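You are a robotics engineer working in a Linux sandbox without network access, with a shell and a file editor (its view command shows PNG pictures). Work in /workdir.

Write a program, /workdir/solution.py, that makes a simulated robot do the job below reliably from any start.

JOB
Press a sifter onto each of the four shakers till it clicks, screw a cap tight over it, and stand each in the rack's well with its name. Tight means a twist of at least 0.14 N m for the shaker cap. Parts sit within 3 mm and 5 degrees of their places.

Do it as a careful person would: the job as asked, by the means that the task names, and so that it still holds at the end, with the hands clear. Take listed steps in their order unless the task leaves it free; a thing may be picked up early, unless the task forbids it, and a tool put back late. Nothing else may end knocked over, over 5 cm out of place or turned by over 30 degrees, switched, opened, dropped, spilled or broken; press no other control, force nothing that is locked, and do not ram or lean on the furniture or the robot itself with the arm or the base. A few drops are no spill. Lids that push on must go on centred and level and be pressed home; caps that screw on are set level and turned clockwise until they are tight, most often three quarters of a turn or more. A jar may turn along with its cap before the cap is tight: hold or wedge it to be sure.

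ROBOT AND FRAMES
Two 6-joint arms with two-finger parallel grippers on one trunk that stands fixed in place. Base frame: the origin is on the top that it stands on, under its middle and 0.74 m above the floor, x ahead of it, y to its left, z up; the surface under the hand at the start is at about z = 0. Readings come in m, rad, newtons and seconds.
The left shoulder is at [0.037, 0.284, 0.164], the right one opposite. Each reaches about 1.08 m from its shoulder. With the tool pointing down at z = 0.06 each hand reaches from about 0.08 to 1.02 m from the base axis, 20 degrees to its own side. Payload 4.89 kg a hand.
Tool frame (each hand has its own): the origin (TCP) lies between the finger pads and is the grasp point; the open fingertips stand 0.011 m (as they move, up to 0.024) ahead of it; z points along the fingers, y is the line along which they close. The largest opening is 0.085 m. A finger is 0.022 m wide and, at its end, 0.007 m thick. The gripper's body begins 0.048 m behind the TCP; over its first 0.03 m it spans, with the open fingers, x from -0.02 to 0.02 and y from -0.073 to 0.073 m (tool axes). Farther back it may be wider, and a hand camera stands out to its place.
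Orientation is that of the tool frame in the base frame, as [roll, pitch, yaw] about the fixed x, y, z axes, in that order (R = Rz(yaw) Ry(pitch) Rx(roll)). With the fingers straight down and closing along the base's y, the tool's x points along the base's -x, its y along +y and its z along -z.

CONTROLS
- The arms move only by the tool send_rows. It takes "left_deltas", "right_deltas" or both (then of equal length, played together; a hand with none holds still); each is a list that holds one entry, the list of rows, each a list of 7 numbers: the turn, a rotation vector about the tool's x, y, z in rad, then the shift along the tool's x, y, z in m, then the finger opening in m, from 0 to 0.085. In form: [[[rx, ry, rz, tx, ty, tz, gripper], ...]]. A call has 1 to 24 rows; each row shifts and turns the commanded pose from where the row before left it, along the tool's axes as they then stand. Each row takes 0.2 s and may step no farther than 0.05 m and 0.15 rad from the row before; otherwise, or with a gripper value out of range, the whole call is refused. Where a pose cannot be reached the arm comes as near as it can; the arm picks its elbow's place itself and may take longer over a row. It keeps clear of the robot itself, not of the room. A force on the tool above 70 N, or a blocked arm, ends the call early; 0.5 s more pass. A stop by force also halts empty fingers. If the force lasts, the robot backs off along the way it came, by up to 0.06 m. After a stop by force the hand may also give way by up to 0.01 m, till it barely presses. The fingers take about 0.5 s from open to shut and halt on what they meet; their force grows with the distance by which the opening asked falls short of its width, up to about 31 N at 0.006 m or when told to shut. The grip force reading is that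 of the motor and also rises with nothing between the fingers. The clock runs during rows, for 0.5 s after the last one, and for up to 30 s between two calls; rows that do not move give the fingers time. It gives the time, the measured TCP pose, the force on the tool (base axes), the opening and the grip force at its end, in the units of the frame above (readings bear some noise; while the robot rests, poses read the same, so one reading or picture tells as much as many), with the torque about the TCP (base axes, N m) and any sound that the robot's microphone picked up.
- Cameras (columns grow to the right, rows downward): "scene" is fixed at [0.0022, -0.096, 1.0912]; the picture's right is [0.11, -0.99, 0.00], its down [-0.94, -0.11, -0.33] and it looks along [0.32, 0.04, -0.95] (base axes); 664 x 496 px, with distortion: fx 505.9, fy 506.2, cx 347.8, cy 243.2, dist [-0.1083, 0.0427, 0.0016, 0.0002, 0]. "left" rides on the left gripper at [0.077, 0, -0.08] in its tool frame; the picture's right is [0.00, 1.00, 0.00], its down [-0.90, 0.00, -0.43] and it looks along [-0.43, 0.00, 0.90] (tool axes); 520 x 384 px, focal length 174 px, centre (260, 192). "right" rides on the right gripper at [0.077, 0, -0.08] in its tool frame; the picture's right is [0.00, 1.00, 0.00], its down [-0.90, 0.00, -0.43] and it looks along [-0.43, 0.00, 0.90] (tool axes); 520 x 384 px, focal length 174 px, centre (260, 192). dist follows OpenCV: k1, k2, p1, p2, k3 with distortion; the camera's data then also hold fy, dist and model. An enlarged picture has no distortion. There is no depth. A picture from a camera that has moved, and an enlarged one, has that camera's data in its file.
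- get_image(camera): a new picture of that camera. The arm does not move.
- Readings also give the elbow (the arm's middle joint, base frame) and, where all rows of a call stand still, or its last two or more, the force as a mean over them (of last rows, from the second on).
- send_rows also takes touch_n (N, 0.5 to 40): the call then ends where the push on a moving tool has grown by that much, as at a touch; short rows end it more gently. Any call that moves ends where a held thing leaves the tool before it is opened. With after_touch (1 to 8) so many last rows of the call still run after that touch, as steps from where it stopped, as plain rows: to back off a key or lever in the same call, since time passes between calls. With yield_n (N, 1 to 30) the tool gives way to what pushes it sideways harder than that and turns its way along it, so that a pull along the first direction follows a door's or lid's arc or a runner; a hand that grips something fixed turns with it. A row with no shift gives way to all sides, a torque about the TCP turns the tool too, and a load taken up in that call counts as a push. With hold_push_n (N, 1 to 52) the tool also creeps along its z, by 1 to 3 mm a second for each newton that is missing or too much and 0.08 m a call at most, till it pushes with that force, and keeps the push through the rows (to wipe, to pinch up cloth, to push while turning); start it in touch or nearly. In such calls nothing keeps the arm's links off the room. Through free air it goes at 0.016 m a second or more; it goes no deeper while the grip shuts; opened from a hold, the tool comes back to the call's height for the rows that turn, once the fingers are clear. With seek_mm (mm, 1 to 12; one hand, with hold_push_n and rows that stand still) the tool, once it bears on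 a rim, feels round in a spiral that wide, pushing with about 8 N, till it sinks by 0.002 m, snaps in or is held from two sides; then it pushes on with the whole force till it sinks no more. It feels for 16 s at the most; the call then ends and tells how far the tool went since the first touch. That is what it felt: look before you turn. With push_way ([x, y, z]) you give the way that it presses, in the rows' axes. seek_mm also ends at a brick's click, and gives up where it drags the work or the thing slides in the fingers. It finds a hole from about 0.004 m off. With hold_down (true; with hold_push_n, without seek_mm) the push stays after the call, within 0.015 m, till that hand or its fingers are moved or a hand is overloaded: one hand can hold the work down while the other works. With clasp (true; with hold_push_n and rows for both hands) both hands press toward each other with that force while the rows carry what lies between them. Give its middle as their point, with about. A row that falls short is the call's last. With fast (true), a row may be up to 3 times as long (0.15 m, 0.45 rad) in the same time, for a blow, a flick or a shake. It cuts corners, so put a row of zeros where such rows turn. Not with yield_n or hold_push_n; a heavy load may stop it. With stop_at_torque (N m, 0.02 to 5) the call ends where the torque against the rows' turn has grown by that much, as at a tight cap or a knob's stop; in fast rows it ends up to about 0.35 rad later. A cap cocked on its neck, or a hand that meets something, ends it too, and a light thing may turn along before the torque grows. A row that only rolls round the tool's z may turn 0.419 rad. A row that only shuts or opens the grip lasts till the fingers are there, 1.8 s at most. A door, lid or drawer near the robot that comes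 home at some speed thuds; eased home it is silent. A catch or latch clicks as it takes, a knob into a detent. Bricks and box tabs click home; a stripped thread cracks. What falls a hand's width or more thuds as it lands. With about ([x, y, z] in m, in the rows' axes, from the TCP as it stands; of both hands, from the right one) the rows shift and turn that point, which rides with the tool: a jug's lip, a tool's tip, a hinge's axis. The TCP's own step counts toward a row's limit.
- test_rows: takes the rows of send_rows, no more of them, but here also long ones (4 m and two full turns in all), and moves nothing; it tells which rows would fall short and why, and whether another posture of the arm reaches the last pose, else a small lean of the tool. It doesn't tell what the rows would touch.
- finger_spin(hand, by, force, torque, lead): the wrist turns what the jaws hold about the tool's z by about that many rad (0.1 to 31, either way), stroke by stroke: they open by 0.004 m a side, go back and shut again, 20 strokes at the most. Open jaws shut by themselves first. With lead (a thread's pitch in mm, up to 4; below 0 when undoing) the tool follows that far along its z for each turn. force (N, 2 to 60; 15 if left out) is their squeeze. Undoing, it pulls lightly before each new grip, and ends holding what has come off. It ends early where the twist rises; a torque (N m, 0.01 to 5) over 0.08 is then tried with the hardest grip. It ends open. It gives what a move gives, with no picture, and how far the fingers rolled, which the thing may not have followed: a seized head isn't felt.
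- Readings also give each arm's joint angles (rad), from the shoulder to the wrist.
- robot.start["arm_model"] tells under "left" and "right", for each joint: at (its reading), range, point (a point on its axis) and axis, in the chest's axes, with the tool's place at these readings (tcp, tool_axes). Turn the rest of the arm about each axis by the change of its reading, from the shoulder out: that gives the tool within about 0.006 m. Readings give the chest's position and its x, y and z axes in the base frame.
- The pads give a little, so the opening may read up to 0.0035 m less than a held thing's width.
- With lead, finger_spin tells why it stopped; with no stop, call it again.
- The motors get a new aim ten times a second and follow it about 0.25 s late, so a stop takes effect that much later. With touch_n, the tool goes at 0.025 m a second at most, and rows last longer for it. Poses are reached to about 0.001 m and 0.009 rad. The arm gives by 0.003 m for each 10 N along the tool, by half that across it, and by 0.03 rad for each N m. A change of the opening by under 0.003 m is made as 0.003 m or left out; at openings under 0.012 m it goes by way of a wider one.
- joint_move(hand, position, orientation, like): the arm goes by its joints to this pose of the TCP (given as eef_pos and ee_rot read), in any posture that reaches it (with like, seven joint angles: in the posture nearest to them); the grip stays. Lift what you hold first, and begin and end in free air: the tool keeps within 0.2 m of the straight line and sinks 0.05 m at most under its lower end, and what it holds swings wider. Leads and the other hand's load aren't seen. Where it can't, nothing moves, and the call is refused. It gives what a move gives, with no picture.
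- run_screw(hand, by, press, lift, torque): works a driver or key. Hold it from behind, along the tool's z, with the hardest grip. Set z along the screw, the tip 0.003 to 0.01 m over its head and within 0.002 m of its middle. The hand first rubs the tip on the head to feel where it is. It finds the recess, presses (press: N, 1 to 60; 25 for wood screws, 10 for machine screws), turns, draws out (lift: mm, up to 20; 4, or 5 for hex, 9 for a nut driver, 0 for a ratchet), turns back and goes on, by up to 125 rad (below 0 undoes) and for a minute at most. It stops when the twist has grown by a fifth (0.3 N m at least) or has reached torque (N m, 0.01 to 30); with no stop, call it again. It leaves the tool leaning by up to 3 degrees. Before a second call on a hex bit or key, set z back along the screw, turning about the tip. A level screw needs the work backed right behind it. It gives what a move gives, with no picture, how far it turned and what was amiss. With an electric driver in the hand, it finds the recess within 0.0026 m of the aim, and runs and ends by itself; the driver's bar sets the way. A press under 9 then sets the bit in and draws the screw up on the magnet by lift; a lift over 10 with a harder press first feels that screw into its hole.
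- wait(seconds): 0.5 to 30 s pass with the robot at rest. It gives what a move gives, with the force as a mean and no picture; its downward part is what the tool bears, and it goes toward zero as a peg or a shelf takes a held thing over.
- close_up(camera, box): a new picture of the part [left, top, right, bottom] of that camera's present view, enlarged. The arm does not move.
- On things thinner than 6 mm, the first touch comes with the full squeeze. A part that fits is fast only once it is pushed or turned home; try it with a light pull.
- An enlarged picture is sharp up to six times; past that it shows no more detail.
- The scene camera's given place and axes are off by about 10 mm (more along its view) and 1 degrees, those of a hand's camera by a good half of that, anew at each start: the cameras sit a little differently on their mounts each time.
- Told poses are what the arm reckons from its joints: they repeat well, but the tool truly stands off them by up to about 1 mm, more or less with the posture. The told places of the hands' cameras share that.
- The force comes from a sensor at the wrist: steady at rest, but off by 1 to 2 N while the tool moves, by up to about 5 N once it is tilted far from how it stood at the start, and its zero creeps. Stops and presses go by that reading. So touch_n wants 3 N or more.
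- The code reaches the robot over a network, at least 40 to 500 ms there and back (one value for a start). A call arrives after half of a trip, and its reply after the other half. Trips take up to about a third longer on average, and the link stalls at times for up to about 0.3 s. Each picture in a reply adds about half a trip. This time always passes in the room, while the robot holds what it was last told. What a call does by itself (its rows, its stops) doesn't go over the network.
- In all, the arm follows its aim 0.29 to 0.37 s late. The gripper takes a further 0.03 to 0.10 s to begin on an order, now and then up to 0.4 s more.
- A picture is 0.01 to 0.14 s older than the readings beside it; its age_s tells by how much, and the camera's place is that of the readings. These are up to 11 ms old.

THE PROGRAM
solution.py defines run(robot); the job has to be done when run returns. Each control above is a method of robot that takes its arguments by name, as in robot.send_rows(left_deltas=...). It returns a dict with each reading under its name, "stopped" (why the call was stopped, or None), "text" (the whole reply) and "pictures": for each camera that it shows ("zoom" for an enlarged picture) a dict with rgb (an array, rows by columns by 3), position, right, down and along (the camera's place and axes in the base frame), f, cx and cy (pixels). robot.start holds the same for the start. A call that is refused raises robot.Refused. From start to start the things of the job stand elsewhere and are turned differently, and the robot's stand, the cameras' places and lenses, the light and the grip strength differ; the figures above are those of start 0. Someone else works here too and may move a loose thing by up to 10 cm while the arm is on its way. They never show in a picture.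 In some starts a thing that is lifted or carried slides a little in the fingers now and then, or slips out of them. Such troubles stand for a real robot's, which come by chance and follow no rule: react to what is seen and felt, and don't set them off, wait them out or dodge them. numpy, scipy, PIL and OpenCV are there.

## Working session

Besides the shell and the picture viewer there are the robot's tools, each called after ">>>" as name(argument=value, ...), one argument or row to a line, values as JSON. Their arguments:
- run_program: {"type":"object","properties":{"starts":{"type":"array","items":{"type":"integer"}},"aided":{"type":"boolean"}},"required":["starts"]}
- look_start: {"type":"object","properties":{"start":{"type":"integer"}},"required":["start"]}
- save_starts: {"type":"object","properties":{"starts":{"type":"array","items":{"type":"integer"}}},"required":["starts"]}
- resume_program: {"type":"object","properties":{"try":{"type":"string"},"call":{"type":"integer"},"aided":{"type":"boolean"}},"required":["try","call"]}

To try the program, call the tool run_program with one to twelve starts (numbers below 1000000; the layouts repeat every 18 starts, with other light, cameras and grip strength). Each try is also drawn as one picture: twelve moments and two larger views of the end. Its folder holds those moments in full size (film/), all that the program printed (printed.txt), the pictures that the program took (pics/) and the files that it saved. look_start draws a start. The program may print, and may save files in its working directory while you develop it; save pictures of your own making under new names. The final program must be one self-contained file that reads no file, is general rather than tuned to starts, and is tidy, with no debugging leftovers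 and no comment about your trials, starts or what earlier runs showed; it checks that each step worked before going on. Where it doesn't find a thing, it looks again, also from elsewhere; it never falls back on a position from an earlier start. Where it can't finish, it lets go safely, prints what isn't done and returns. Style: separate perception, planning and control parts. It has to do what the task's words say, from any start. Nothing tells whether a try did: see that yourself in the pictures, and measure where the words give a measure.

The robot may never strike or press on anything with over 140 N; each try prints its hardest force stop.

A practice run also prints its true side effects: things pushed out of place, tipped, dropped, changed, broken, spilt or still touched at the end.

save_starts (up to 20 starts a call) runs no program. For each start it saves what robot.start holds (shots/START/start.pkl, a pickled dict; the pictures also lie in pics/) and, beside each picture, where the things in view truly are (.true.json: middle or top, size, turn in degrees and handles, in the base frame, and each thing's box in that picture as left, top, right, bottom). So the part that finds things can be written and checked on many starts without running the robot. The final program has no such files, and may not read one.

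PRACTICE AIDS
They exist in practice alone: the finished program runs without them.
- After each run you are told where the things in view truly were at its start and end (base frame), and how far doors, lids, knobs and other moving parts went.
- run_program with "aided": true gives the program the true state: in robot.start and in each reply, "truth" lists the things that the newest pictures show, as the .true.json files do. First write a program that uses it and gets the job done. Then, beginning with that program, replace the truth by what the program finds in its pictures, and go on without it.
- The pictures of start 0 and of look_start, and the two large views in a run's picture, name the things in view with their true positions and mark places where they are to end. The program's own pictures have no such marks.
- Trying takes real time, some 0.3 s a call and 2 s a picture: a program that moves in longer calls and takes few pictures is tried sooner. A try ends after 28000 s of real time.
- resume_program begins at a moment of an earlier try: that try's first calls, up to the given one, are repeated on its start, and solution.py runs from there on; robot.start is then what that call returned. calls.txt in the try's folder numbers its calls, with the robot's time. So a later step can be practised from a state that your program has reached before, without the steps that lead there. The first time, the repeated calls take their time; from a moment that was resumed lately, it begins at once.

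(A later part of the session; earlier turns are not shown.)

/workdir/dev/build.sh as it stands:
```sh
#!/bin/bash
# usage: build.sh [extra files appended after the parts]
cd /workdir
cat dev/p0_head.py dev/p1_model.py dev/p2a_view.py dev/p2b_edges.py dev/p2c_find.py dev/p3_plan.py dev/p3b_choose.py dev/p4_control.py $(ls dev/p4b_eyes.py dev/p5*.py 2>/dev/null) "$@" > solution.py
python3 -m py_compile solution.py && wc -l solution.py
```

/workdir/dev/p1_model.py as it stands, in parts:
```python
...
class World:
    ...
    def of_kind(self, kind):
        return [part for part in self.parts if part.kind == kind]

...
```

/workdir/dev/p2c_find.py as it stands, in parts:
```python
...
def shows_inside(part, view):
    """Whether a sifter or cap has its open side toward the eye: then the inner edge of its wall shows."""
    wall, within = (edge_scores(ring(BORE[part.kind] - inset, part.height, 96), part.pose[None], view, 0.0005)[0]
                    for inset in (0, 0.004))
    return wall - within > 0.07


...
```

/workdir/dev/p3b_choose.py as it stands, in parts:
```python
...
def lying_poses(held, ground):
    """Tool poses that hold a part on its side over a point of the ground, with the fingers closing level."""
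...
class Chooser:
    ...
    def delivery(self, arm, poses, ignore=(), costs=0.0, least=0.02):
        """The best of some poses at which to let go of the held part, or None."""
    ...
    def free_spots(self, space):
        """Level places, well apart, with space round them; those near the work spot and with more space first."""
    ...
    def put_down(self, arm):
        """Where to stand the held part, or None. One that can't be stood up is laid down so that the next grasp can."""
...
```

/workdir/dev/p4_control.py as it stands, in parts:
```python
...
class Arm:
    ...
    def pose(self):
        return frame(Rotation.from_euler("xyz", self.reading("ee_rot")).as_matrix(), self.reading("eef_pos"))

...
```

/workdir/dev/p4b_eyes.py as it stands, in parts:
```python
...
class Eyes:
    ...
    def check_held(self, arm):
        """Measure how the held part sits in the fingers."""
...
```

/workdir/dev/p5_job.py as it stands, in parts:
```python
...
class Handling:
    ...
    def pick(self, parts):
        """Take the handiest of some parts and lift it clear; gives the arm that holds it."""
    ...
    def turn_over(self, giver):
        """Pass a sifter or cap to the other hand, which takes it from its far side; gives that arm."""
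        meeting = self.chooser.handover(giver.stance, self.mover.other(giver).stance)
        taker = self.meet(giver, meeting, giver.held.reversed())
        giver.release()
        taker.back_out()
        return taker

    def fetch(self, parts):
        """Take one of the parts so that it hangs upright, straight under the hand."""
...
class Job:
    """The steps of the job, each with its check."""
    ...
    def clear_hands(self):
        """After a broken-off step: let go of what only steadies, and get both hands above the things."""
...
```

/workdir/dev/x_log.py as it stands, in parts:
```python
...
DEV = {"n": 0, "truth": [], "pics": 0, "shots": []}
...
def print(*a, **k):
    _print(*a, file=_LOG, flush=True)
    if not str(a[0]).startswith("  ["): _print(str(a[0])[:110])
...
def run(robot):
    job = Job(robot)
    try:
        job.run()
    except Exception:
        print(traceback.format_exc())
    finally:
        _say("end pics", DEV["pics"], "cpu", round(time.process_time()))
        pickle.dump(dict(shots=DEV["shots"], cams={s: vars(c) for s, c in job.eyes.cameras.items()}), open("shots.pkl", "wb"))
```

>>> run_program(
  starts=[50,51,52,53,5,42,44,49,39,37,36,38],
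  aided=true,
)

```text
start 50: the program ran to its end; ended at 169 s after 71 calls; force stops 0; side effects: none; picture: runs/019_start50/film.png
truly, at the start (base frame, m): shaker rack middle [0.327, 0.024, 0.014], turned -87.0 degrees; salt shaker middle [0.526, -0.356, 0.05], turned -32.0 degrees; pepper shaker middle [0.47, 0.56, 0.022], turned 3.0 degrees; garlic shaker middle [0.369, -0.47, 0.022], turned 8.0 degrees; cayenne shaker middle [0.202, 0.32, 0.05], turned -6.0 degrees; sifter middle [0.446, -0.152, 0.015], turned 154.0 degrees; shaker cap middle [0.185, -0.199, 0.018], turned 46.0 degrees; shaker cap middle [0.252, 0.399, 0.022], turned -47.0 degrees; sifter middle [0.145, 0.171, 0.005], turned 76.0 degrees; shaker cap middle [0.206, -0.356, 0.017], turned 38.0 degrees; sifter middle [0.276, 0.206, 0.005], turned 18.0 degrees; leaflet middle [0.615, 0.042, 0.133], turned -91.0 degrees; green board middle [0.364, -0.28, 0.005], turned -82.0 degrees; green board middle [0.34, 0.373, 0.005], turned -91.0 degrees
truly, at the end (base frame, m): shaker rack middle [0.327, 0.024, 0.014], turned -87.0 degrees; salt shaker middle [0.526, -0.356, 0.05], turned -32.0 degrees; pepper shaker middle [0.47, 0.56, 0.022], turned 3.0 degrees; garlic shaker middle [0.369, -0.47, 0.022], turned 8.0 degrees; cayenne shaker middle [0.211, 0.001, 0.04], turned -66.0 degrees; sifter middle [0.446, -0.152, 0.015], turned 154.0 degrees; shaker cap middle [0.185, -0.199, 0.018], turned 46.0 degrees; shaker cap middle [0.252, 0.399, 0.022], turned -47.0 degrees; sifter middle [0.145, 0.171, 0.005], turned 76.0 degrees; shaker cap middle [0.206, -0.356, 0.017], turned 38.0 degrees; sifter middle [0.276, 0.206, 0.005], turned 18.0 degrees; shaker cap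 middle [0.284, 0.525, 0.012], turned -94.0 degrees; green board middle [0.34, 0.373, 0.005], turned -91.0 degrees; green board middle [0.364, -0.28, 0.005], turned -82.0 degrees
Traceback (most recent call last):
  File "solution.py", line 2394, in run
    job.run()
    ~~~~~~~^^

start 51: the program ran to its end; ended at 176 s after 71 calls; force stops 0; side effects: none; picture: runs/019_start51/film.png
truly, at the start (base frame, m): shaker rack middle [0.337, 0.046, 0.014], turned -93.0 degrees; salt shaker middle [0.198, -0.344, 0.05], turned 134.0 degrees; pepper shaker middle [0.445, 0.1, 0.04], turned 165.0 degrees; garlic shaker middle [0.278, -0.311, 0.05], turned 110.0 degrees; sifter middle [0.136, -0.049, 0.005], turned 45.0 degrees; shaker cap middle [0.32, -0.164, 0.022], turned -20.0 degrees; sifter middle [0.429, 0.494, 0.013], turned -83.0 degrees; shaker cap middle [0.233, 0.332, 0.022], turned 105.0 degrees; sifter middle [0.451, -0.115, 0.015], turned -170.0 degrees; shaker cap middle [0.477, -0.308, 0.022], turned 15.0 degrees; sifter middle [0.431, 0.254, 0.015], turned 55.0 degrees; shaker cap middle [0.359, 0.434, 0.022], turned -5.0 degrees; leaflet middle [0.617, 0.036, 0.133], turned -90.0 degrees; green board middle [0.337, -0.245, 0.005], turned -84.0 degrees; green board middle [0.367, 0.378, 0.005], turned -112.0 degrees
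truly, at the end (base frame, m): shaker rack middle [0.337, 0.046, 0.014], turned -93.0 degrees; salt shaker middle [0.225, 0.001, 0.04], turned -166.0 degrees; pepper shaker middle [0.445, 0.1, 0.04], turned 165.0 degrees; garlic shaker middle [0.278, -0.311, 0.05], turned 110.0 degrees; cayenne shaker middle [0.326, 0.524, 0.05], turned -76.0 degrees; sifter middle [0.136, -0.049, 0.005], turned 45.0 degrees; shaker cap middle [0.32, -0.164, 0.022], turned -20.0 degrees; sifter middle [0.429, 0.494, 0.013], turned -83.0 degrees; shaker cap middle [0.233, 0.332, 0.022], turned 105.0 degrees; sifter middle [0.451, -0.115, 0.015], turned -170.0 degrees; shaker cap middle [0.477, -0.308, 0.022], turned 15.0 degrees; sifter middle [0.431, 0.254, 0.015], turned 55.0 degrees; shaker cap middle [0.359, 0.434, 0.022], turned -5.0 degrees; green board middle [0.367, 0.378, 0.005], turned -112.0 degrees; leaflet middle [0.617, 0.036, 0.133], turned -90.0 degrees; green board middle [0.337, -0.245, 0.005], turned -84.0 degrees
Traceback (most recent call last):
  File "solution.py", line 2394, in run
    job.run()
    ~~~~~~~^^

start 52: the program ran to its end; ended at 153 s after 67 calls; force stops 0; side effects: none; picture: runs/019_start52/film.png
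truly, at the start (base frame, m): shaker rack middle [0.341, -0.109, 0.014], turned -93.0 degrees; salt shaker middle [0.464, -0.508, 0.05], turned 131.0 degrees; pepper shaker middle [0.43, 0.118, 0.05], turned 55.0 degrees; garlic shaker middle [0.278, -0.515, 0.05], turned -33.0 degrees; cayenne shaker middle [0.296, 0.146, 0.05], turned -104.0 degrees; sifter middle [0.456, -0.374, 0.015], turned 119.0 degrees; shaker cap middle [0.374, -0.569, 0.02], turned 66.0 degrees; sifter middle [0.151, 0.268, 0.005], turned -178.0 degrees; shaker cap middle [0.46, -0.028, 0.012], turned -57.0 degrees; sifter middle [0.442, -0.21, 0.005], turned 21.0 degrees; shaker cap middle [0.266, -0.584, 0.022], turned -92.0 degrees; sifter middle [0.401, 0.378, 0.005], turned 95.0 degrees; shaker cap middle [0.206, -0.06, 0.012], turned -146.0 degrees; leaflet middle [0.607, -0.089, 0.133], turned -89.0 degrees; green board middle [0.358, 0.216, 0.005], turned -101.0 degrees
truly, at the end (base frame, m): shaker rack middle [0.341, -0.109, 0.014], turned -93.0 degrees; salt shaker middle [0.464, -0.508, 0.05], turned 131.0 degrees; pepper shaker middle [0.43, 0.118, 0.05], turned 55.0 degrees; garlic shaker middle [0.24, 0.03, 0.04], turned 71.0 degrees; cayenne shaker middle [0.296, 0.146, 0.05], turned -104.0 degrees; sifter middle [0.456, -0.374, 0.015], turned 119.0 degrees; shaker cap middle [0.374, -0.569, 0.02], turned 66.0 degrees; sifter middle [0.151, 0.268, 0.005], turned -178.0 degrees; shaker cap middle [0.46, -0.028, 0.012], turned -57.0 degrees; sifter middle [0.442, -0.21, 0.005], turned 21.0 degrees; shaker cap middle [0.266, -0.584, 0.022], turned -92.0 degrees; sifter middle [0.401, 0.378, 0.005], turned 95.0 degrees; shaker cap middle [0.206, -0.06, 0.012], turned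 -146.0 degrees; leaflet middle [0.607, -0.089, 0.133], turned -89.0 degrees; green board middle [0.337, -0.442, 0.005], turned -67.0 degrees; green board middle [0.358, 0.216, 0.005], turned -101.0 degrees
Traceback (most recent call last):
  File "solution.py", line 2394, in run
    job.run()
    ~~~~~~~^^

start 53: the program ran to its end; ended at 121 s after 53 calls; force stops 0; side effects: none; picture: runs/019_start53/film.png
truly, at the start (base frame, m): shaker rack middle [0.356, -0.091, 0.014], turned -89.0 degrees; salt shaker middle [0.441, -0.328, 0.05], turned 99.0 degrees; pepper shaker middle [0.46, 0.316, 0.05], turned 128.0 degrees; garlic shaker middle [0.182, -0.264, 0.04], turned -27.0 degrees; cayenne shaker middle [0.288, 0.204, 0.05], turned -177.0 degrees; sifter middle [0.532, -0.434, 0.012], turned 82.0 degrees; shaker cap middle [0.458, -0.447, 0.022], turned 66.0 degrees; sifter middle [0.13, 0.305, 0.005], turned 42.0 degrees; shaker cap middle [0.252, -0.026, 0.012], turned -23.0 degrees; sifter middle [0.448, -0.244, 0.013], turned -19.0 degrees; shaker cap middle [0.219, -0.106, 0.012], turned -26.0 degrees; sifter middle [0.261, 0.438, 0.013], turned 96.0 degrees; shaker cap middle [0.281, 0.363, 0.022], turned 33.0 degrees; leaflet middle [0.609, -0.035, 0.133], turned -90.0 degrees; green board middle [0.361, -0.4, 0.005], turned -76.0 degrees
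truly, at the end (base frame, m): shaker rack middle [0.356, -0.091, 0.014], turned -89.0 degrees; salt shaker middle [0.441, -0.328, 0.05], turned 99.0 degrees; pepper shaker middle [0.46, 0.316, 0.05], turned 128.0 degrees; cayenne shaker middle [0.288, 0.204, 0.05], turned -177.0 degrees; sifter middle [0.532, -0.434, 0.012], turned 82.0 degrees; shaker cap middle [0.458, -0.447, 0.022], turned 66.0 degrees; sifter middle [0.13, 0.305, 0.005], turned 42.0 degrees; shaker cap middle [0.252, -0.026, 0.012], turned -23.0 degrees; sifter middle [0.448, -0.244, 0.013], turned -19.0 degrees; shaker cap middle [0.219, -0.106, 0.012], turned -26.0 degrees; sifter middle [0.261, 0.438, 0.013], turned 96.0 degrees; shaker cap middle [0.281, 0.363, 0.022], turned 33.0 degrees; green board middle [0.361, -0.4, 0.005], turned -76.0 degrees; green board middle [0.329, 0.266, 0.005], turned -114.0 degrees; leaflet middle [0.609, -0.035, 0.133], turned -90.0 degrees
Traceback (most recent call last):
  File "solution.py", line 2394, in run
    job.run()
    ~~~~~~~^^

start 5: the program ran to its end; ended at 158 s after 75 calls; force stops 0; side effects: none; picture: runs/019_start5/film.png
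truly, at the start (base frame, m): shaker rack middle [0.382, 0.144, 0.014], turned -112.0 degrees; salt shaker middle [0.148, -0.183, 0.022], turned 112.0 degrees; pepper shaker middle [0.16, 0.611, 0.022], turned -104.0 degrees; garlic shaker middle [0.439, -0.05, 0.05], turned -124.0 degrees; cayenne shaker middle [0.367, 0.592, 0.05], turned 80.0 degrees; sifter middle [0.556, -0.223, 0.014], turned 93.0 degrees; shaker cap middle [0.178, -0.062, 0.012], turned 6.0 degrees; sifter middle [0.243, 0.021, 0.005], turned 24.0 degrees; shaker cap middle [0.242, 0.185, 0.012], turned -66.0 degrees; sifter middle [0.312, -0.366, 0.012], turned -146.0 degrees; shaker cap middle [0.304, -0.283, 0.022], turned 162.0 degrees; sifter middle [0.222, 0.544, 0.015], turned -123.0 degrees; shaker cap middle [0.211, 0.323, 0.012], turned 83.0 degrees; green board middle [0.377, -0.193, 0.005], turned -67.0 degrees; green board middle [0.34, 0.471, 0.005], turned -101.0 degrees; leaflet middle [0.605, 0.14, 0.133], turned -90.0 degrees
truly, at the end (base frame, m): shaker rack middle [0.382, 0.144, 0.014], turned -112.0 degrees; salt shaker middle [0.148, -0.183, 0.022], turned 112.0 degrees; pepper shaker middle [0.16, 0.611, 0.022], turned -104.0 degrees; garlic shaker middle [0.439, -0.05, 0.05], turned -124.0 degrees; cayenne shaker middle [0.15, 0.059, 0.04], turned -55.0 degrees; sifter middle [0.556, -0.223, 0.014], turned 93.0 degrees; shaker cap middle [0.178, -0.062, 0.012], turned 6.0 degrees; sifter middle [0.243, 0.021, 0.005], turned 24.0 degrees; shaker cap middle [0.242, 0.185, 0.012], turned -66.0 degrees; sifter middle [0.312, -0.366, 0.012], turned -146.0 degrees; shaker cap middle [0.304, -0.283, 0.022], turned 162.0 degrees; sifter middle [0.222, 0.544, 0.015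], turned -123.0 degrees; shaker cap middle [0.211, 0.323, 0.012], turned 83.0 degrees; green board middle [0.377, -0.193, 0.005], turned -67.0 degrees; green board middle [0.34, 0.471, 0.005], turned -101.0 degrees; leaflet middle [0.605, 0.14, 0.133], turned -90.0 degrees
Traceback (most recent call last):
  File "solution.py", line 2394, in run
    job.run()
    ~~~~~~~^^

start 42: the program ran to its end; ended at 115 s after 54 calls; force stops 0; side effects: none; picture: runs/019_start42/film.png
truly, at the start (base frame, m): shaker rack middle [0.35, 0.04, 0.014], turned -90.0 degrees; salt shaker middle [0.366, -0.449, 0.022], turned -170.0 degrees; pepper shaker middle [0.561, 0.346, 0.022], turned -97.0 degrees; garlic shaker middle [0.2, -0.079, 0.04], turned 68.0 degrees; cayenne shaker middle [0.138, 0.286, 0.022], turned 85.0 degrees; sifter middle [0.24, -0.193, 0.015], turned -143.0 degrees; shaker cap middle [0.42, -0.232, 0.022], turned -176.0 degrees; sifter middle [0.478, 0.517, 0.005], turned -112.0 degrees; shaker cap middle [0.222, 0.473, 0.018], turned -137.0 degrees; sifter middle [0.286, -0.4, 0.015], turned 33.0 degrees; shaker cap middle [0.337, -0.179, 0.022], turned 100.0 degrees; sifter middle [0.243, 0.295, 0.015], turned -89.0 degrees; shaker cap middle [0.479, 0.452, 0.022], turned -96.0 degrees; leaflet middle [0.605, 0.04, 0.133], turned -90.0 degrees; green board middle [0.355, 0.342, 0.005], turned -97.0 degrees; green board middle [0.35, -0.262, 0.005], turned -79.0 degrees
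truly, at the end (base frame, m): shaker rack middle [0.35, 0.04, 0.014], turned -90.0 degrees; salt shaker middle [0.366, -0.449, 0.022], turned -170.0 degrees; pepper shaker middle [0.561, 0.346, 0.022], turned -97.0 degrees; garlic shaker middle [0.2, -0.079, 0.04], turned 68.0 degrees; cayenne shaker middle [0.138, 0.286, 0.022], turned 85.0 degrees; sifter middle [0.24, -0.193, 0.015], turned -143.0 degrees; shaker cap middle [0.42, -0.232, 0.022], turned -176.0 degrees; sifter middle [0.478, 0.517, 0.005], turned -112.0 degrees; shaker cap middle [0.222, 0.473, 0.018], turned -137.0 degrees; sifter middle [0.286, -0.4, 0.015], turned 33.0 degrees; shaker cap middle [0.337, -0.179, 0.022], turned 100.0 degrees; sifter middle [0.243, 0.295, 0.015], turned -89.0 degrees; shaker cap middle [0.479, 0.452, 0.022], turned -96.0 degrees; green board middle [0.35, -0.262, 0.005], turned -79.0 degrees; green board middle [0.355, 0.342, 0.005], turned -97.0 degrees; leaflet middle [0.605, 0.04, 0.133], turned -90.0 degrees
Traceback (most recent call last):
  File "solution.py", line 2394, in run
    job.run()
    ~~~~~~~^^

start 44: the program ran to its end; ended at 154 s after 69 calls; force stops 0; side effects: none; picture: runs/019_start44/film.png
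truly, at the start (base frame, m): shaker rack middle [0.374, 0.048, 0.014], turned -84.0 degrees; salt shaker middle [0.398, -0.313, 0.05], turned -15.0 degrees; pepper shaker middle [0.434, 0.331, 0.05], turned 16.0 degrees; garlic shaker middle [0.163, -0.19, 0.05], turned -150.0 degrees; cayenne shaker middle [0.182, 0.258, 0.05], turned 77.0 degrees; sifter middle [0.269, -0.416, 0.015], turned 20.0 degrees; shaker cap middle [0.379, -0.208, 0.022], turned 4.0 degrees; sifter middle [0.225, 0.099, 0.005], turned 66.0 degrees; sifter middle [0.333, -0.396, 0.015], turned -158.0 degrees; shaker cap middle [0.262, 0.004, 0.012], turned 19.0 degrees; sifter middle [0.51, 0.423, 0.012], turned -157.0 degrees; shaker cap middle [0.385, 0.461, 0.022], turned -46.0 degrees; leaflet middle [0.614, 0.022, 0.133], turned -89.0 degrees; green board middle [0.342, 0.358, 0.005], turned -98.0 degrees; green board middle [0.339, -0.27, 0.005], turned -75.0 degrees
truly, at the end (base frame, m): shaker rack middle [0.374, 0.048, 0.014], turned -84.0 degrees; salt shaker middle [0.398, -0.313, 0.05], turned -15.0 degrees; pepper shaker middle [0.434, 0.331, 0.05], turned 16.0 degrees; garlic shaker middle [0.163, -0.19, 0.05], turned -150.0 degrees; cayenne shaker middle [0.165, -0.03, 0.04], turned 32.0 degrees; sifter middle [0.269, -0.416, 0.015], turned 20.0 degrees; shaker cap middle [0.379, -0.208, 0.022], turned 4.0 degrees; sifter middle [0.225, 0.099, 0.005], turned 66.0 degrees; shaker cap middle [0.22, 0.473, 0.022], turned -19.0 degrees; sifter middle [0.333, -0.396, 0.015], turned -158.0 degrees; shaker cap middle [0.262, 0.004, 0.012], turned 19.0 degrees; sifter middle [0.51, 0.423, 0.012], turned -156.0 degrees; shaker cap middle [0.385, 0.461, 0.022], turned -46.0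 degrees; green board middle [0.339, -0.27, 0.005], turned -75.0 degrees; green board middle [0.342, 0.358, 0.005], turned -98.0 degrees
Traceback (most recent call last):
  File "solution.py", line 2394, in run
    job.run()
    ~~~~~~~^^

start 49: the program ran to its end; ended at 155 s after 71 calls; force stops 0; side effects: none; picture: runs/019_start49/film.png
truly, at the start (base frame, m): shaker rack middle [0.259, 0.074, 0.014], turned -79.0 degrees; salt shaker middle [0.238, -0.427, 0.022], turned 177.0 degrees; pepper shaker middle [0.389, 0.164, 0.04], turned 153.0 degrees; garlic shaker middle [0.271, -0.148, 0.05], turned 15.0 degrees; cayenne shaker middle [0.502, 0.422, 0.04], turned 140.0 degrees; sifter middle [0.006, 0.108, 0.005], turned -178.0 degrees; shaker cap middle [0.374, -0.195, 0.022], turned 166.0 degrees; shaker cap middle [0.403, 0.301, 0.022], turned -159.0 degrees; sifter middle [0.366, -0.333, 0.015], turned -58.0 degrees; shaker cap middle [0.403, 0.032, 0.012], turned -38.0 degrees; sifter middle [0.235, 0.564, 0.012], turned -177.0 degrees; shaker cap middle [0.218, 0.378, 0.022], turned -16.0 degrees; leaflet middle [0.564, 0.118, 0.133], turned -92.0 degrees; green board middle [0.292, -0.245, 0.005], turned -94.0 degrees; green board middle [0.32, 0.414, 0.005], turned -99.0 degrees
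truly, at the end (base frame, m): shaker rack middle [0.259, 0.074, 0.014], turned -79.0 degrees; salt shaker middle [0.238, -0.427, 0.022], turned 177.0 degrees; pepper shaker middle [0.389, 0.164, 0.04], turned 153.0 degrees; garlic shaker middle [0.165, -0.031, 0.04], turned 15.0 degrees; cayenne shaker middle [0.502, 0.422, 0.04], turned 140.0 degrees; sifter middle [0.006, 0.108, 0.005], turned -178.0 degrees; shaker cap middle [0.374, -0.195, 0.022], turned 166.0 degrees; sifter middle [0.074, 0.296, 0.005], turned 166.0 degrees; shaker cap middle [0.403, 0.301, 0.022], turned -159.0 degrees; sifter middle [0.366, -0.333, 0.015], turned -58.0 degrees; shaker cap middle [0.403, 0.032, 0.012], turned -38.0 degrees; sifter middle [0.235, 0.564, 0.012], turned -177.0 degrees; shaker cap middle [0.218, 0.378, 0.022], turned -16.0 degrees; green board middle [0.292, -0.245, 0.005], turned -94.0 degrees; green board middle [0.32, 0.414, 0.005], turned -99.0 degrees; leaflet middle [0.564, 0.118, 0.133], turned -92.0 degrees
Traceback (most recent call last):
  File "solution.py", line 2394, in run
    job.run()
    ~~~~~~~^^

start 39: the program ran to its end; ended at 169 s after 71 calls; force stops 0; side effects: none; picture: runs/019_start39/film.png
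truly, at the start (base frame, m): shaker rack middle [0.35, 0.04, 0.014], turned -90.0 degrees; salt shaker middle [0.468, -0.314, 0.05], turned 46.0 degrees; pepper shaker middle [0.427, 0.324, 0.05], turned 101.0 degrees; garlic shaker middle [0.28, -0.427, 0.05], turned -64.0 degrees; cayenne shaker middle [0.181, 0.249, 0.04], turned 173.0 degrees; sifter middle [0.233, 0.001, 0.005], turned 18.0 degrees; shaker cap middle [0.379, -0.179, 0.022], turned -118.0 degrees; sifter middle [0.462, 0.106, 0.005], turned -89.0 degrees; shaker cap middle [0.506, 0.415, 0.022], turned -41.0 degrees; sifter middle [0.447, -0.073, 0.005], turned -108.0 degrees; shaker cap middle [0.247, -0.286, 0.022], turned 56.0 degrees; sifter middle [0.256, 0.49, 0.015], turned -174.0 degrees; shaker cap middle [0.313, 0.515, 0.017], turned 82.0 degrees; leaflet middle [0.607, 0.071, 0.133], turned -87.0 degrees; green board middle [0.369, -0.278, 0.005], turned -70.0 degrees; green board middle [0.348, 0.353, 0.005], turned -109.0 degrees
truly, at the end (base frame, m): shaker rack middle [0.35, 0.04, 0.014], turned -90.0 degrees; salt shaker middle [0.468, -0.314, 0.05], turned 46.0 degrees; pepper shaker middle [0.179, -0.076, 0.04], turned 40.0 degrees; garlic shaker middle [0.28, -0.427, 0.05], turned -64.0 degrees; cayenne shaker middle [0.181, 0.249, 0.04], turned 173.0 degrees; sifter middle [0.233, 0.001, 0.005], turned 18.0 degrees; shaker cap middle [0.379, -0.179, 0.022], turned -118.0 degrees; sifter middle [0.462, 0.106, 0.005], turned -89.0 degrees; shaker cap middle [0.506, 0.415, 0.022], turned -41.0 degrees; sifter middle [0.447, -0.073, 0.005], turned -108.0 degrees; shaker cap middle [0.247, -0.286, 0.022], turned 56.0 degrees; sifter middle [0.256, 0.49, 0.015], turned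 -174.0 degrees; shaker cap middle [0.313, 0.515, 0.017], turned 82.0 degrees; green board middle [0.369, -0.278, 0.005], turned -70.0 degrees; leaflet middle [0.607, 0.071, 0.133], turned -87.0 degrees; green board middle [0.348, 0.353, 0.005], turned -109.0 degrees
Traceback (most recent call last):
  File "solution.py", line 2394, in run
    job.run()
    ~~~~~~~^^

start 37: the program ran to its end; ended at 151 s after 69 calls; force stops 0; side effects: none; picture: runs/019_start37/film.png
truly, at the start (base frame, m): shaker rack middle [0.324, -0.051, 0.014], turned -86.0 degrees; salt shaker middle [0.195, -0.258, 0.05], turned -114.0 degrees; pepper shaker middle [0.19, 0.33, 0.022], turned -107.0 degrees; garlic shaker middle [0.201, -0.117, 0.04], turned -147.0 degrees; sifter middle [0.199, -0.476, 0.015], turned -127.0 degrees; shaker cap middle [0.401, -0.279, 0.022], turned 12.0 degrees; sifter middle [0.327, 0.159, 0.015], turned 29.0 degrees; shaker cap middle [0.454, -0.012, 0.012], turned 142.0 degrees; sifter middle [0.593, -0.34, 0.005], turned 72.0 degrees; shaker cap middle [0.313, -0.254, 0.022], turned 146.0 degrees; sifter middle [0.189, 0.14, 0.005], turned 53.0 degrees; shaker cap middle [0.202, 0.232, 0.017], turned -32.0 degrees; leaflet middle [0.611, -0.057, 0.133], turned -90.0 degrees; green board middle [0.329, -0.356, 0.005], turned -82.0 degrees; green board middle [0.388, 0.269, 0.005], turned -108.0 degrees
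truly, at the end (base frame, m): shaker rack middle [0.324, -0.051, 0.014], turned -86.0 degrees; salt shaker middle [0.195, -0.258, 0.05], turned -114.0 degrees; pepper shaker middle [0.19, 0.33, 0.022], turned -107.0 degrees; garlic shaker middle [0.21, 0.0, 0.04], turned -129.0 degrees; sifter middle [0.199, -0.476, 0.015], turned -127.0 degrees; shaker cap middle [0.401, -0.279, 0.022], turned 12.0 degrees; sifter middle [0.327, 0.159, 0.015], turned 29.0 degrees; shaker cap middle [0.454, -0.012, 0.012], turned 142.0 degrees; sifter middle [0.593, -0.34, 0.005], turned 72.0 degrees; shaker cap middle [0.313, -0.254, 0.022], turned 146.0 degrees; sifter middle [0.189, 0.14, 0.005], turned 53.0 degrees; shaker cap middle [0.202, 0.232, 0.017], turned -32.0 degrees; green board middle [0.388, 0.269, 0.005], turned -108.0 degrees; leaflet middle [0.611, -0.057, 0.133], turned -90.0 degrees; green board middle [0.329, -0.356, 0.005], turned -82.0 degrees
Traceback (most recent call last):
  File "solution.py", line 2394, in run
    job.run()
    ~~~~~~~^^

start 36: the program ran to its end; ended at 158 s after 67 calls; force stops 0; side effects: none; picture: runs/019_start36/film.png
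truly, at the start (base frame, m): shaker rack middle [0.314, 0.03, 0.014], turned -88.0 degrees; salt shaker middle [0.452, -0.231, 0.05], turned 118.0 degrees; pepper shaker middle [0.125, 0.095, 0.04], turned -64.0 degrees; garlic shaker middle [0.255, -0.169, 0.05], turned 84.0 degrees; cayenne shaker middle [0.315, 0.48, 0.04], turned 171.0 degrees; sifter middle [0.433, -0.356, 0.015], turned 116.0 degrees; shaker cap middle [0.27, -0.405, 0.022], turned 106.0 degrees; sifter middle [0.198, -0.054, 0.005], turned 135.0 degrees; shaker cap middle [0.198, 0.282, 0.022], turned 30.0 degrees; sifter middle [0.214, 0.077, 0.005], turned -118.0 degrees; shaker cap middle [0.135, -0.21, 0.016], turned -64.0 degrees; sifter middle [0.441, 0.387, 0.015], turned 45.0 degrees; shaker cap middle [0.227, 0.375, 0.022], turned -51.0 degrees; leaflet middle [0.555, 0.04, 0.133], turned -90.0 degrees; green board middle [0.322, -0.274, 0.005], turned -80.0 degrees; green board middle [0.302, 0.333, 0.005], turned -96.0 degrees
truly, at the end (base frame, m): shaker rack middle [0.314, 0.03, 0.014], turned -88.0 degrees; salt shaker middle [0.452, -0.231, 0.05], turned 118.0 degrees; pepper shaker middle [0.125, 0.095, 0.04], turned -64.0 degrees; garlic shaker middle [0.255, -0.169, 0.05], turned 84.0 degrees; cayenne shaker middle [0.18, 0.014, 0.04], turned 66.0 degrees; sifter middle [0.433, -0.356, 0.015], turned 116.0 degrees; shaker cap middle [0.27, -0.405, 0.022], turned 106.0 degrees; sifter middle [0.198, -0.054, 0.005], turned 135.0 degrees; shaker cap middle [0.198, 0.282, 0.022], turned 30.0 degrees; sifter middle [0.214, 0.077, 0.005], turned -118.0 degrees; shaker cap middle [0.135, -0.21, 0.016], turned -64.0 degrees; sifter middle [0.441, 0.387, 0.015], turned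 45.0 degrees; shaker cap middle [0.227, 0.375, 0.022], turned -51.0 degrees; green board middle [0.302, 0.333, 0.005], turned -96.0 degrees; leaflet middle [0.555, 0.04, 0.133], turned -90.0 degrees; green board middle [0.322, -0.274, 0.005], turned -80.0 degrees
Traceback (most recent call last):
  File "solution.py", line 2394, in run
    job.run()
    ~~~~~~~^^

start 38: the program ran to its end; ended at 147 s after 70 calls; force stops 0; side effects: none; picture: runs/019_start38/film.png
truly, at the start (base frame, m): shaker rack middle [0.345, -0.065, 0.014], turned -90.0 degrees; salt shaker middle [0.19, -0.296, 0.05], turned 12.0 degrees; pepper shaker middle [0.57, 0.267, 0.022], turned 85.0 degrees; garlic shaker middle [0.461, -0.125, 0.04], turned 148.0 degrees; cayenne shaker middle [0.415, 0.334, 0.05], turned -110.0 degrees; sifter middle [0.277, -0.346, 0.015], turned 44.0 degrees; shaker cap middle [0.458, -0.408, 0.022], turned 172.0 degrees; sifter middle [0.231, 0.006, 0.005], turned -106.0 degrees; shaker cap middle [0.234, 0.159, 0.022], turned -73.0 degrees; sifter middle [0.398, -0.3, 0.015], turned -82.0 degrees; shaker cap middle [0.229, -0.506, 0.018], turned -36.0 degrees; sifter middle [0.324, 0.328, 0.015], turned 121.0 degrees; shaker cap middle [0.167, 0.304, 0.012], turned -37.0 degrees; leaflet middle [0.608, -0.058, 0.133], turned -91.0 degrees; green board middle [0.349, -0.36, 0.005], turned -81.0 degrees; green board middle [0.351, 0.265, 0.005], turned -98.0 degrees
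truly, at the end (base frame, m): shaker rack middle [0.345, -0.065, 0.014], turned -90.0 degrees; salt shaker middle [0.165, -0.062, 0.04], turned 55.0 degrees; pepper shaker middle [0.57, 0.267, 0.022], turned 85.0 degrees; garlic shaker middle [0.461, -0.125, 0.04], turned 148.0 degrees; cayenne shaker middle [0.415, 0.334, 0.05], turned -110.0 degrees; sifter middle [0.277, -0.346, 0.015], turned 44.0 degrees; shaker cap middle [0.458, -0.408, 0.022], turned 172.0 degrees; sifter middle [0.231, 0.006, 0.005], turned -106.0 degrees; shaker cap middle [0.234, 0.159, 0.022], turned -73.0 degrees; sifter middle [0.398, -0.3, 0.015], turned -82.0 degrees; shaker cap middle [0.229, -0.506, 0.018], turned -36.0 degrees; sifter middle [0.324, 0.328, 0.015], turned 121.0 degrees; shaker cap middle [0.167, 0.304, 0.012], turned -37.0 degrees; green board middle [0.351, 0.265, 0.005], turned -98.0 degrees; green board middle [0.349, -0.36, 0.005], turned -81.0 degrees; leaflet middle [0.608, -0.058, 0.133], turned -91.0 degrees
Traceback (most recent call last):
  File "solution.py", line 2394, in run
    job.run()
    ~~~~~~~^^
```

```bash
cd /workdir; tail -22 runs/019_start53/log.txt | cut -c1-200; cat /tmp/survey1.txt
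```

```text
  File "solution.py", line 2342, in new
    r = old(self, *a, **k)
  File "solution.py", line 2246, in press_sifter
    arm = self.set_on("sifter", name)
  File "solution.py", line 2214, in set_on
    arm = self.handling.fetch(self.world.of_kind(kind))
  File "solution.py", line 2093, in fetch
    arm = self.pick(parts)
  File "solution.py", line 1995, in pick
    known, part = part, self.eyes.check_part(arm, part)
                        ~~~~~~~~~~~~~~~~~~~~^^^^^^^^^^^
  File "solution.py", line 1836, in check_part
    found = self.sees(arm, part)
  File "solution.py", line 2343, in new
    if after: after(self, r, *a, **k)
              ~~~~~^^^^^^^^^^^^^^^^^^
  File "solution.py", line 2371, in <lambda>
    _wrap(Eyes, "sees", lambda s, r, arm, part: _say(f"sees {part.label} s{DEV['s']:.2f}", r and f"{'FLIPPED ' * r.flipped}{_mm(r.centre)} shift {np.linalg.norm(r.centre - part.centre) * 1000:.1f} {_t
                                                                                                    ~~~~~~~~~~~^~~~~~~~~~~
TypeError: can't multiply sequence by non-int of type 'numpy.bool'

  [53 t120] end pics 27 cpu 34
```

```bash
cd /workdir && sed -i 's/return wall - within > 0.07/return bool(wall - within > 0.07)/' dev/p2c_find.py && head -9 dev/x_flip.py && cat > dev/x_flip2.py <<'E'

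_run = run
def run(robot):
    global grasp_poses
    if not any(t["name"] == "pepper shaker" and abs(t["centre"][0] - .427) + abs(t["centre"][1] - .324) < .004 for t in robot.start["truth"]):
        return _run(robot)
    job = Job(robot); H, M, W, C, E = job.handling, job.mover, job.world, job.chooser, job.eyes
    try:
        for arm in M.arms.values(): arm.retreat = np.maximum(arm.pose[:3, 3], [-9, -9, .35])
        job.clear_hands(); job.survey.run(list(job.shakers.values()), False)
        done = []
        for kind in ("cap", "sifter"):
            arm = H.fetch([p for p in W.of_kind(kind) if p not in done])
            arm = H.turn_over(arm); E.check_held(arm)
            done.append(H.put_down(arm))
        plain = grasp_poses
        def leaning(part):
            poses, costs = plain(part)
            return poses, costs + 20 * (np.abs(poses[:, 2, 2]) > 0.62)
        for kind in ("cap", "sifter"):
            grasp_poses = leaning
            arm = H.pick([p for p in W.of_kind(kind) if p not in done and p.tilt < .1])
            grasp_poses = plain
            plan = next(p for s in sorted(C.free_spots(.05), key=lambda s: np.linalg.norm(s - [.36, -.25, 0])) if (p := C.delivery(arm.stance, lying_poses(arm.held, s))))
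            C.put_down = lambda stance: plan
            done.append(H.put_down(arm)); del C.put_down
        job.run()
    except Exception:
        print(traceback.format_exc())
    finally:
        pickle.dump(dict(shots=DEV["shots"], cams={s: vars(c) for s, c in job.eyes.cameras.items()}), open("shots.pkl", "wb"))
E
dev/build.sh dev/x_log.py dev/x_flip2.py
```

```text
_plain_run = run
def run(robot):
    if not any(np.linalg.norm(np.array(t["centre"][:2]) - (0.233, 0.001)) < 0.002 for t in robot.start.get("truth", [])):
        return _plain_run(robot)
    global grasp_poses
    job = Job(robot); H, M, W, C, E = job.handling, job.mover, job.world, job.chooser, job.eyes
    CLEAR_EDGES.update(shaker=0.0)
    try:
2430 solution.py
```

>>> run_program(
  starts=[39,5,42],
  aided=true,
)

```text
start 39: the program ran to its end; ended at 300 s after 130 calls; force stops 0; side effects: none; picture: runs/020_start39/film.png
truly, at the start (base frame, m): shaker rack middle [0.35, 0.04, 0.014], turned -90.0 degrees; salt shaker middle [0.468, -0.314, 0.05], turned 46.0 degrees; pepper shaker middle [0.427, 0.324, 0.05], turned 101.0 degrees; garlic shaker middle [0.28, -0.427, 0.05], turned -64.0 degrees; cayenne shaker middle [0.181, 0.249, 0.04], turned 173.0 degrees; sifter middle [0.233, 0.001, 0.005], turned 18.0 degrees; shaker cap middle [0.379, -0.179, 0.022], turned -118.0 degrees; sifter middle [0.462, 0.106, 0.005], turned -89.0 degrees; shaker cap middle [0.506, 0.415, 0.022], turned -41.0 degrees; sifter middle [0.447, -0.073, 0.005], turned -108.0 degrees; shaker cap middle [0.247, -0.286, 0.022], turned 56.0 degrees; sifter middle [0.256, 0.49, 0.015], turned -174.0 degrees; shaker cap middle [0.313, 0.515, 0.017], turned 82.0 degrees; leaflet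 middle [0.607, 0.071, 0.133], turned -87.0 degrees; green board middle [0.369, -0.278, 0.005], turned -70.0 degrees; green board middle [0.348, 0.353, 0.005], turned -109.0 degrees
truly, at the end (base frame, m): shaker rack middle [0.35, 0.04, 0.014], turned -90.0 degrees; salt shaker middle [0.468, -0.314, 0.05], turned 46.0 degrees; pepper shaker middle [0.427, 0.324, 0.05], turned 101.0 degrees; garlic shaker middle [0.28, -0.427, 0.05], turned -64.0 degrees; cayenne shaker middle [0.181, 0.249, 0.04], turned 173.0 degrees; sifter middle [0.225, 0.016, 0.005], turned 161.0 degrees; shaker cap middle [0.379, -0.179, 0.022], turned -118.0 degrees; sifter middle [0.462, 0.106, 0.005], turned -89.0 degrees; shaker cap middle [0.506, 0.415, 0.022], turned -41.0 degrees; sifter middle [0.447, -0.073, 0.005], turned -108.0 degrees; shaker cap middle [0.297, -0.348, 0.022], turned 64.0 degrees; sifter middle [0.256, 0.49, 0.015], turned -174.0 degrees; shaker cap middle [0.18, -0.075, 0.012], turned -177.0 degrees; green board middle [0.369, -0.278, 0.005], turned -70.0 degrees; green board middle [0.348, 0.353, 0.005], turned -109.0 degrees; leaflet middle [0.607, 0.071, 0.133], turned -87.0 degrees
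Traceback (most recent call last):
  File "solution.py", line 2421, in run
    arm = H.pick([p for p in W.of_k

start 5: the program ran to its end; ended at 1149 s after 599 calls; force stops 0; side effects: none; picture: runs/020_start5/film.png
truly, at the start (base frame, m): shaker rack middle [0.382, 0.144, 0.014], turned -112.0 degrees; salt shaker middle [0.148, -0.183, 0.022], turned 112.0 degrees; pepper shaker middle [0.16, 0.611, 0.022], turned -104.0 degrees; garlic shaker middle [0.439, -0.05, 0.05], turned -124.0 degrees; cayenne shaker middle [0.367, 0.592, 0.05], turned 80.0 degrees; sifter middle [0.556, -0.223, 0.014], turned 93.0 degrees; shaker cap middle [0.178, -0.062, 0.012], turned 6.0 degrees; sifter middle [0.243, 0.021, 0.005], turned 24.0 degrees; shaker cap middle [0.242, 0.185, 0.012], turned -66.0 degrees; sifter middle [0.312, -0.366, 0.012], turned -146.0 degrees; shaker cap middle [0.304, -0.283, 0.022], turned 162.0 degrees; sifter middle [0.222, 0.544, 0.015], turned -123.0 degrees; shaker cap middle [0.211, 0.323, 0.012], turned 83.0 degrees; green board middle [0.377, -0.193, 0.005], turned -67.0 degrees; green board middle [0.34, 0.471, 0.005], turned -101.0 degrees; leaflet middle [0.605, 0.14, 0.133], turned -90.0 degrees
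truly, at the end (base frame, m): shaker rack middle [0.382, 0.144, 0.014], turned -112.0 degrees; salt shaker middle [0.426, 0.229, 0.048], turned -32.0 degrees; pepper shaker middle [0.403, 0.17, 0.048], turned 162.0 degrees; garlic shaker middle [0.379, 0.11, 0.048], turned -180.0 degrees; cayenne shaker middle [0.355, 0.05, 0.048], turned -146.0 degrees; shaker cap middle [0.355, 0.05, 0.082], turned 79.0 degrees; shaker cap middle [0.403, 0.17, 0.082], turned 53.0 degrees; shaker cap middle [0.379, 0.11, 0.082], turned -165.0 degrees; sifter middle [0.426, 0.229, 0.085], turned 104.0 degrees; shaker cap middle [0.426, 0.229, 0.082], turned -131.0 degrees; green board middle [0.34, 0.471, 0.005], turned -101.0 degrees; leaflet middle [0.605, 0.14, 0.133], turned -90.0 degrees; green board middle [0.378, -0.191, 0.005], turned -67.0 degrees
Looking again: the right hand missed the sifter.
The cayenne shaker's cap is tight: it took 0.20 N m or more.
The garlic shaker's cap is tight: it took 0.20 N m or more.
The pepper shaker's cap is tight: it took 0.20 N m or more.
The salt shaker's cap is tight: it took 0.20 N m or more.
Done: all four shakers have their sifters, are capped tight and stand in their wells.

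start 42: the program ran to its end; ended at 1547 s after 860 calls; force stops 0; side effects: shaker salt sifter is still touched; picture: runs/020_start42/film.png
truly, at the start (base frame, m): shaker rack middle [0.35, 0.04, 0.014], turned -90.0 degrees; salt shaker middle [0.366, -0.449, 0.022], turned -170.0 degrees; pepper shaker middle [0.561, 0.346, 0.022], turned -97.0 degrees; garlic shaker middle [0.2, -0.079, 0.04], turned 68.0 degrees; cayenne shaker middle [0.138, 0.286, 0.022], turned 85.0 degrees; sifter middle [0.24, -0.193, 0.015], turned -143.0 degrees; shaker cap middle [0.42, -0.232, 0.022], turned -176.0 degrees; sifter middle [0.478, 0.517, 0.005], turned -112.0 degrees; shaker cap middle [0.222, 0.473, 0.018], turned -137.0 degrees; sifter middle [0.286, -0.4, 0.015], turned 33.0 degrees; shaker cap middle [0.337, -0.179, 0.022], turned 100.0 degrees; sifter middle [0.243, 0.295, 0.015], turned -89.0 degrees; shaker cap middle [0.479, 0.452, 0.022], turned -96.0 degrees; leaflet middle [0.605, 0.04, 0.133], turned -90.0 degrees; green board middle [0.355, 0.342, 0.005], turned -97.0 degrees; green board middle [0.35, -0.262, 0.005], turned -79.0 degrees
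truly, at the end (base frame, m): shaker rack middle [0.35, 0.04, 0.014], turned -90.0 degrees; salt shaker middle [0.366, -0.449, 0.022], turned -170.0 degrees; pepper shaker middle [0.561, 0.346, 0.022], turned -97.0 degrees; garlic shaker middle [0.2, -0.08, 0.04], turned 68.0 degrees; cayenne shaker middle [0.138, 0.286, 0.022], turned 85.0 degrees; sifter middle [0.451, -0.376, 0.375], turned 169.0 degrees; shaker cap middle [0.42, -0.232, 0.022], turned -176.0 degrees; sifter middle [0.478, 0.517, 0.005], turned -112.0 degrees; shaker cap middle [0.222, 0.473, 0.018], turned -137.0 degrees; sifter middle [0.286, -0.4, 0.015], turned 33.0 degrees; shaker cap middle [0.337, -0.179, 0.022], turned 100.0 degrees; sifter middle [0.243, 0.295, 0.015], turned -89.0 degrees; shaker cap middle [0.479, 0.452, 0.022], turned -96.0 degrees; green board middle [0.355, 0.342, 0.005], turned -97.0 degrees; green board middle [0.35, -0.262, 0.005], turned -79.0 degrees
Looking again: the sifter does not find the neck of the garlic shaker.
Looking again: there is no place for the sifter.
Looking again: there is no place for the sifter.
Looking again: there is no place for the sifter.
Looking again: there is no place for the sifter.
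Looking again: there is no place for the sifter.
Looking again: there is no place for the sifter.
Looking again: there is no place for the sifter.
Looking again: there is no place for the sifter.
Looking again: there is no place for the sifter.
Looking again: there is no place for the sifter.
Looking again: there is no place for the sifter.
Looking again: there is no place for the sifter.
Looking again: there is no place for the sifter.
Could not tidy up: there is no place for the sifter.
Not done: the salt shaker: its sifter is not on, its cap is not on, its cap is not tight.
Not done: the pepper shaker: its sifter is not on, its cap is not on, its cap is not tight.
Not done: the garlic shaker: its sifter is not on, its cap is not on, its cap is not tight.
Not done: the cayenne shaker: its sifter is not on, its cap is not on, its cap is not tight.
```

```bash
cd /workdir && sed -n 1,50p runs/020_start42/log.txt | grep -v "bring" | cut -c1-210; tail -3 runs/020_start39/log.txt | cut -c1-200; cat /tmp/survey1.txt | cut -c1-200
```

```text
  [0 t0] == round
  [53 t88] cal [-2.2, -5.1, 5.9] [0.29, -0.27, -0.63] misfit 0.3 13
  [53 t88] cal [-2.1, 0.3, 4.1] [-0.1, 0.29, -0.09] misfit 0.2 13
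  [53 t88] survey True  16 boards 2 table 0.72 0.68 cayL(0.138,0.287) salL(0.366,-0.449) pepL(0.559,0.347) gar(0.199,-0.080) cap(0.478,0.452) cap(0.420,-0.233) cap(0.337,-0.179) cap(0.222,0.473) sif(0.478,0.518
  [53 t88] == assemble garlic shaker
  [53 t88] == press_sifter garlic
  [55 t115] sees sifter s0.66 [240.6, -193.2, 15.0] shift 0.9 err [0.6, -0.2, -0.0] tilt 0.0/0
  [62 t126] seize right sifter gap 0.0377 gf 40.6 lean 0.00
  [64 t128] held sifter s0.45 at [0.2, -0.3, 18.6] moved [-0.1, -0.3, 0.0] lean [0.1, -0.0] err [0.2, -0.4, 0.4] tilt 0.2/0
  [66 t130] sees garlic shaker s0.41 [200.1, -80.1, 40.0] shift 0.9 err [0.1, -1.1, 0.0] tilt 0.0/0
  [67 t130] held sifter s0.43 at [-0.2, -0.7, 16.2] moved [-0.4, -0.4, -2.4] lean [0.9, -0.0] err [0.5, 0.6, -0.8] tilt 0.7/0
  [70 t136] touch True sifter foot [200.5, -79.7, 77.7] F [-0.1, 0.6, 0.7]
  [73 t138] held sifter s0.33 at [-0.3, -0.3, 16.2] moved [-0.1, 0.4, -0.0] lean [0.9, 0.0] err [1.2, 0.4, -0.5] tilt 0.6/0
  [79 t148] touch True sifter foot [200.2, -80.7, 79.3] F [-0.8, -0.2, 0.3]
  [82 t151] held sifter s0.31 at [-0.4, -0.5, 16.2] moved [-0.2, 0.2, -0.0] lean [0.9, -0.0] err [1.0, 0.3, -0.9] tilt 0.2/1
  [85 t156] touch True sifter foot [201.2, -80.3, 78.5] F [-0.4, 0.7, 1.8]
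  [88 t158] held sifter s0.32 at [-0.3, -0.5, 16.2] moved [-0.1, 0.2, -0.0] lean [0.9, -0.0] err [0.8, 0.3, -0.4] tilt 0.2/1
  [92 t165] touch True sifter foot [201.0, -79.8, 78.1] F [-0.1, 0.9, 1.8]
  [95 t168] held sifter s0.36 at [0.4, -0.5, 9.6] moved [0.6, 0.2, -6.6] lean [-1.9, 0.0] err [0.2, -0.3, 0.5] tilt 2.6/1
  [97 t171] touch True sifter foot [200.1, -80.4, 79.2] F [0.1, 0.4, 0.6]
  [100 t174] held sifter s0.36 at [0.5, -0.4, 9.6] moved [0.1, 0.1, -0.0] lean [-1.8, 0.0] err [0.4, -0.3, -0.1] tilt 0.4/2
  [102 t177] touch True sifter foot [199.8, -80.7, 78.8] F [-0.2, 0.0, 1.5]
  [105 t180] held sifter s0.34 at [0.4, -0.4, 9.6] moved [0.1, 0.2, -0.0] lean [-1.8, 0.0] err [0.6, 0.2, 0.3] tilt 0.3/2
  [108 t183] sees garlic shaker s0.41 [199.8, -79.9, 40.0] shift 0.4 err [-0.2, 0.1, 0.0] tilt 0.0/0
  [109 t183] held sifter s0.42 at [0.7, -0.3, 9.6] moved [0.3, 0.2, 0.0] lean [-1.8, 0.0] err [0.0, -0.4, -0.0] tilt 0.4/2
  [115 t193] touch True sifter foot [199.8, -80.3, 79.2] F [0.3, -0.4, 1.4]
  [118 t196] held sifter s0.37 at [0.5, -0.3, 9.6] moved [-0.2, 0.0, -0.0] lean [-1.7, 0.0] err [0.1, 0.1, 0.5] tilt 0.1/2
  [124 t205] touch True sifter foot [199.8, -80.1, 78.9] F [0.1, -0.7, 1.2]
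  [127 t208] held sifter s0.38 at [0.5, -0.3, 9.6] moved [-0.2, -0.0, -0.0] lean [-1.7, 0.0] err [0.1, -0.1, 0.8] tilt 0.2/2
  [133 t217] touch True sifter foot [199.9, -79.6, 78.9] F [0.1, -0.6, 1.0]
  [136 t220] held sifter s0.35 at [0.4, -0.6, 9.6] moved [-0.3, -0.3, -0.0] lean [-1.7, 0.0] err [0.2, -0.5, 0.5] tilt 0.2/2
  [142 t229] touch True sifter foot [200.0, -79.8, 78.8] F [0.1, -0.2, 0.8]
  [145 t232] held sifter s0.37 at [0.5, -0.5, 9.6] moved [-0.2, -0.2, -0.0] lean [-1.7, 0.0] err [0.2, 0.2, 0.7] tilt 0.2/2
  [150 t240] touch True sifter foot [199.6, -79.2, 79.6] F [0.1, 0.1, 1.0]
  [153 t242] held sifter s0.38 at [0.3, -0.3, 9.6] moved [-0.4, 0.0, -0.0] lean [-1.8, 0.0] err [0.8, -0.1, 0.7] tilt 0.3/2
  [159 t252] touch True sifter foot [199.4, -80.3, 78.9] F [-0.8, -0.3, 1.2]
  [162 t254] held sifter s0.37 at [0.8, -0.4, 9.6] moved [0.1, -0.1, 0.0] lean [-1.8, 0.0] err [0.5, -0.5, 1.0] tilt 0.2/2
  [165 t257] sees garlic shaker s0.41 [200.1, -79.8, 40.0] shift 0.3 err [0.1, -0.8, 0.0] tilt 0.0/0
    raise Trouble(f"the {self.side} hand missed the {part.label}")
<run_path>.Trouble: the right hand missed the cap

18_start0 569 v16 INCOMPLETE sal gar cay
18_start1 660 v16 INCOMPLETE sal gar cay
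18_start1 691 v30 INCOMPLETE sal gar cay
18_start11 584 v16 INCOMPLETE sal gar cay
18_start11 615 v30 INCOMPLETE sal gar cay
18_start12 574 v16 INCOMPLETE sal gar cay
18_start2 593 v16 INCOMPLETE sal gar cay
18_start4 248 v16 ok cap[0.68, -0.413, 0.012] off 398 capL[0.705, -0.311, 0.022] off 400
18_start7 543 v16 INCOMPLETE sal gar cay
17_start13 420 v16 ok sifterL[0.613, -0.09, 0.019] off 369
17_start3 513 v16 INCOMPLETE sal gar cay
17_start8 123 v16 INCOMPLETE cay pep gar sal cap cap cap cap sif sif sif 
49 surveys
```

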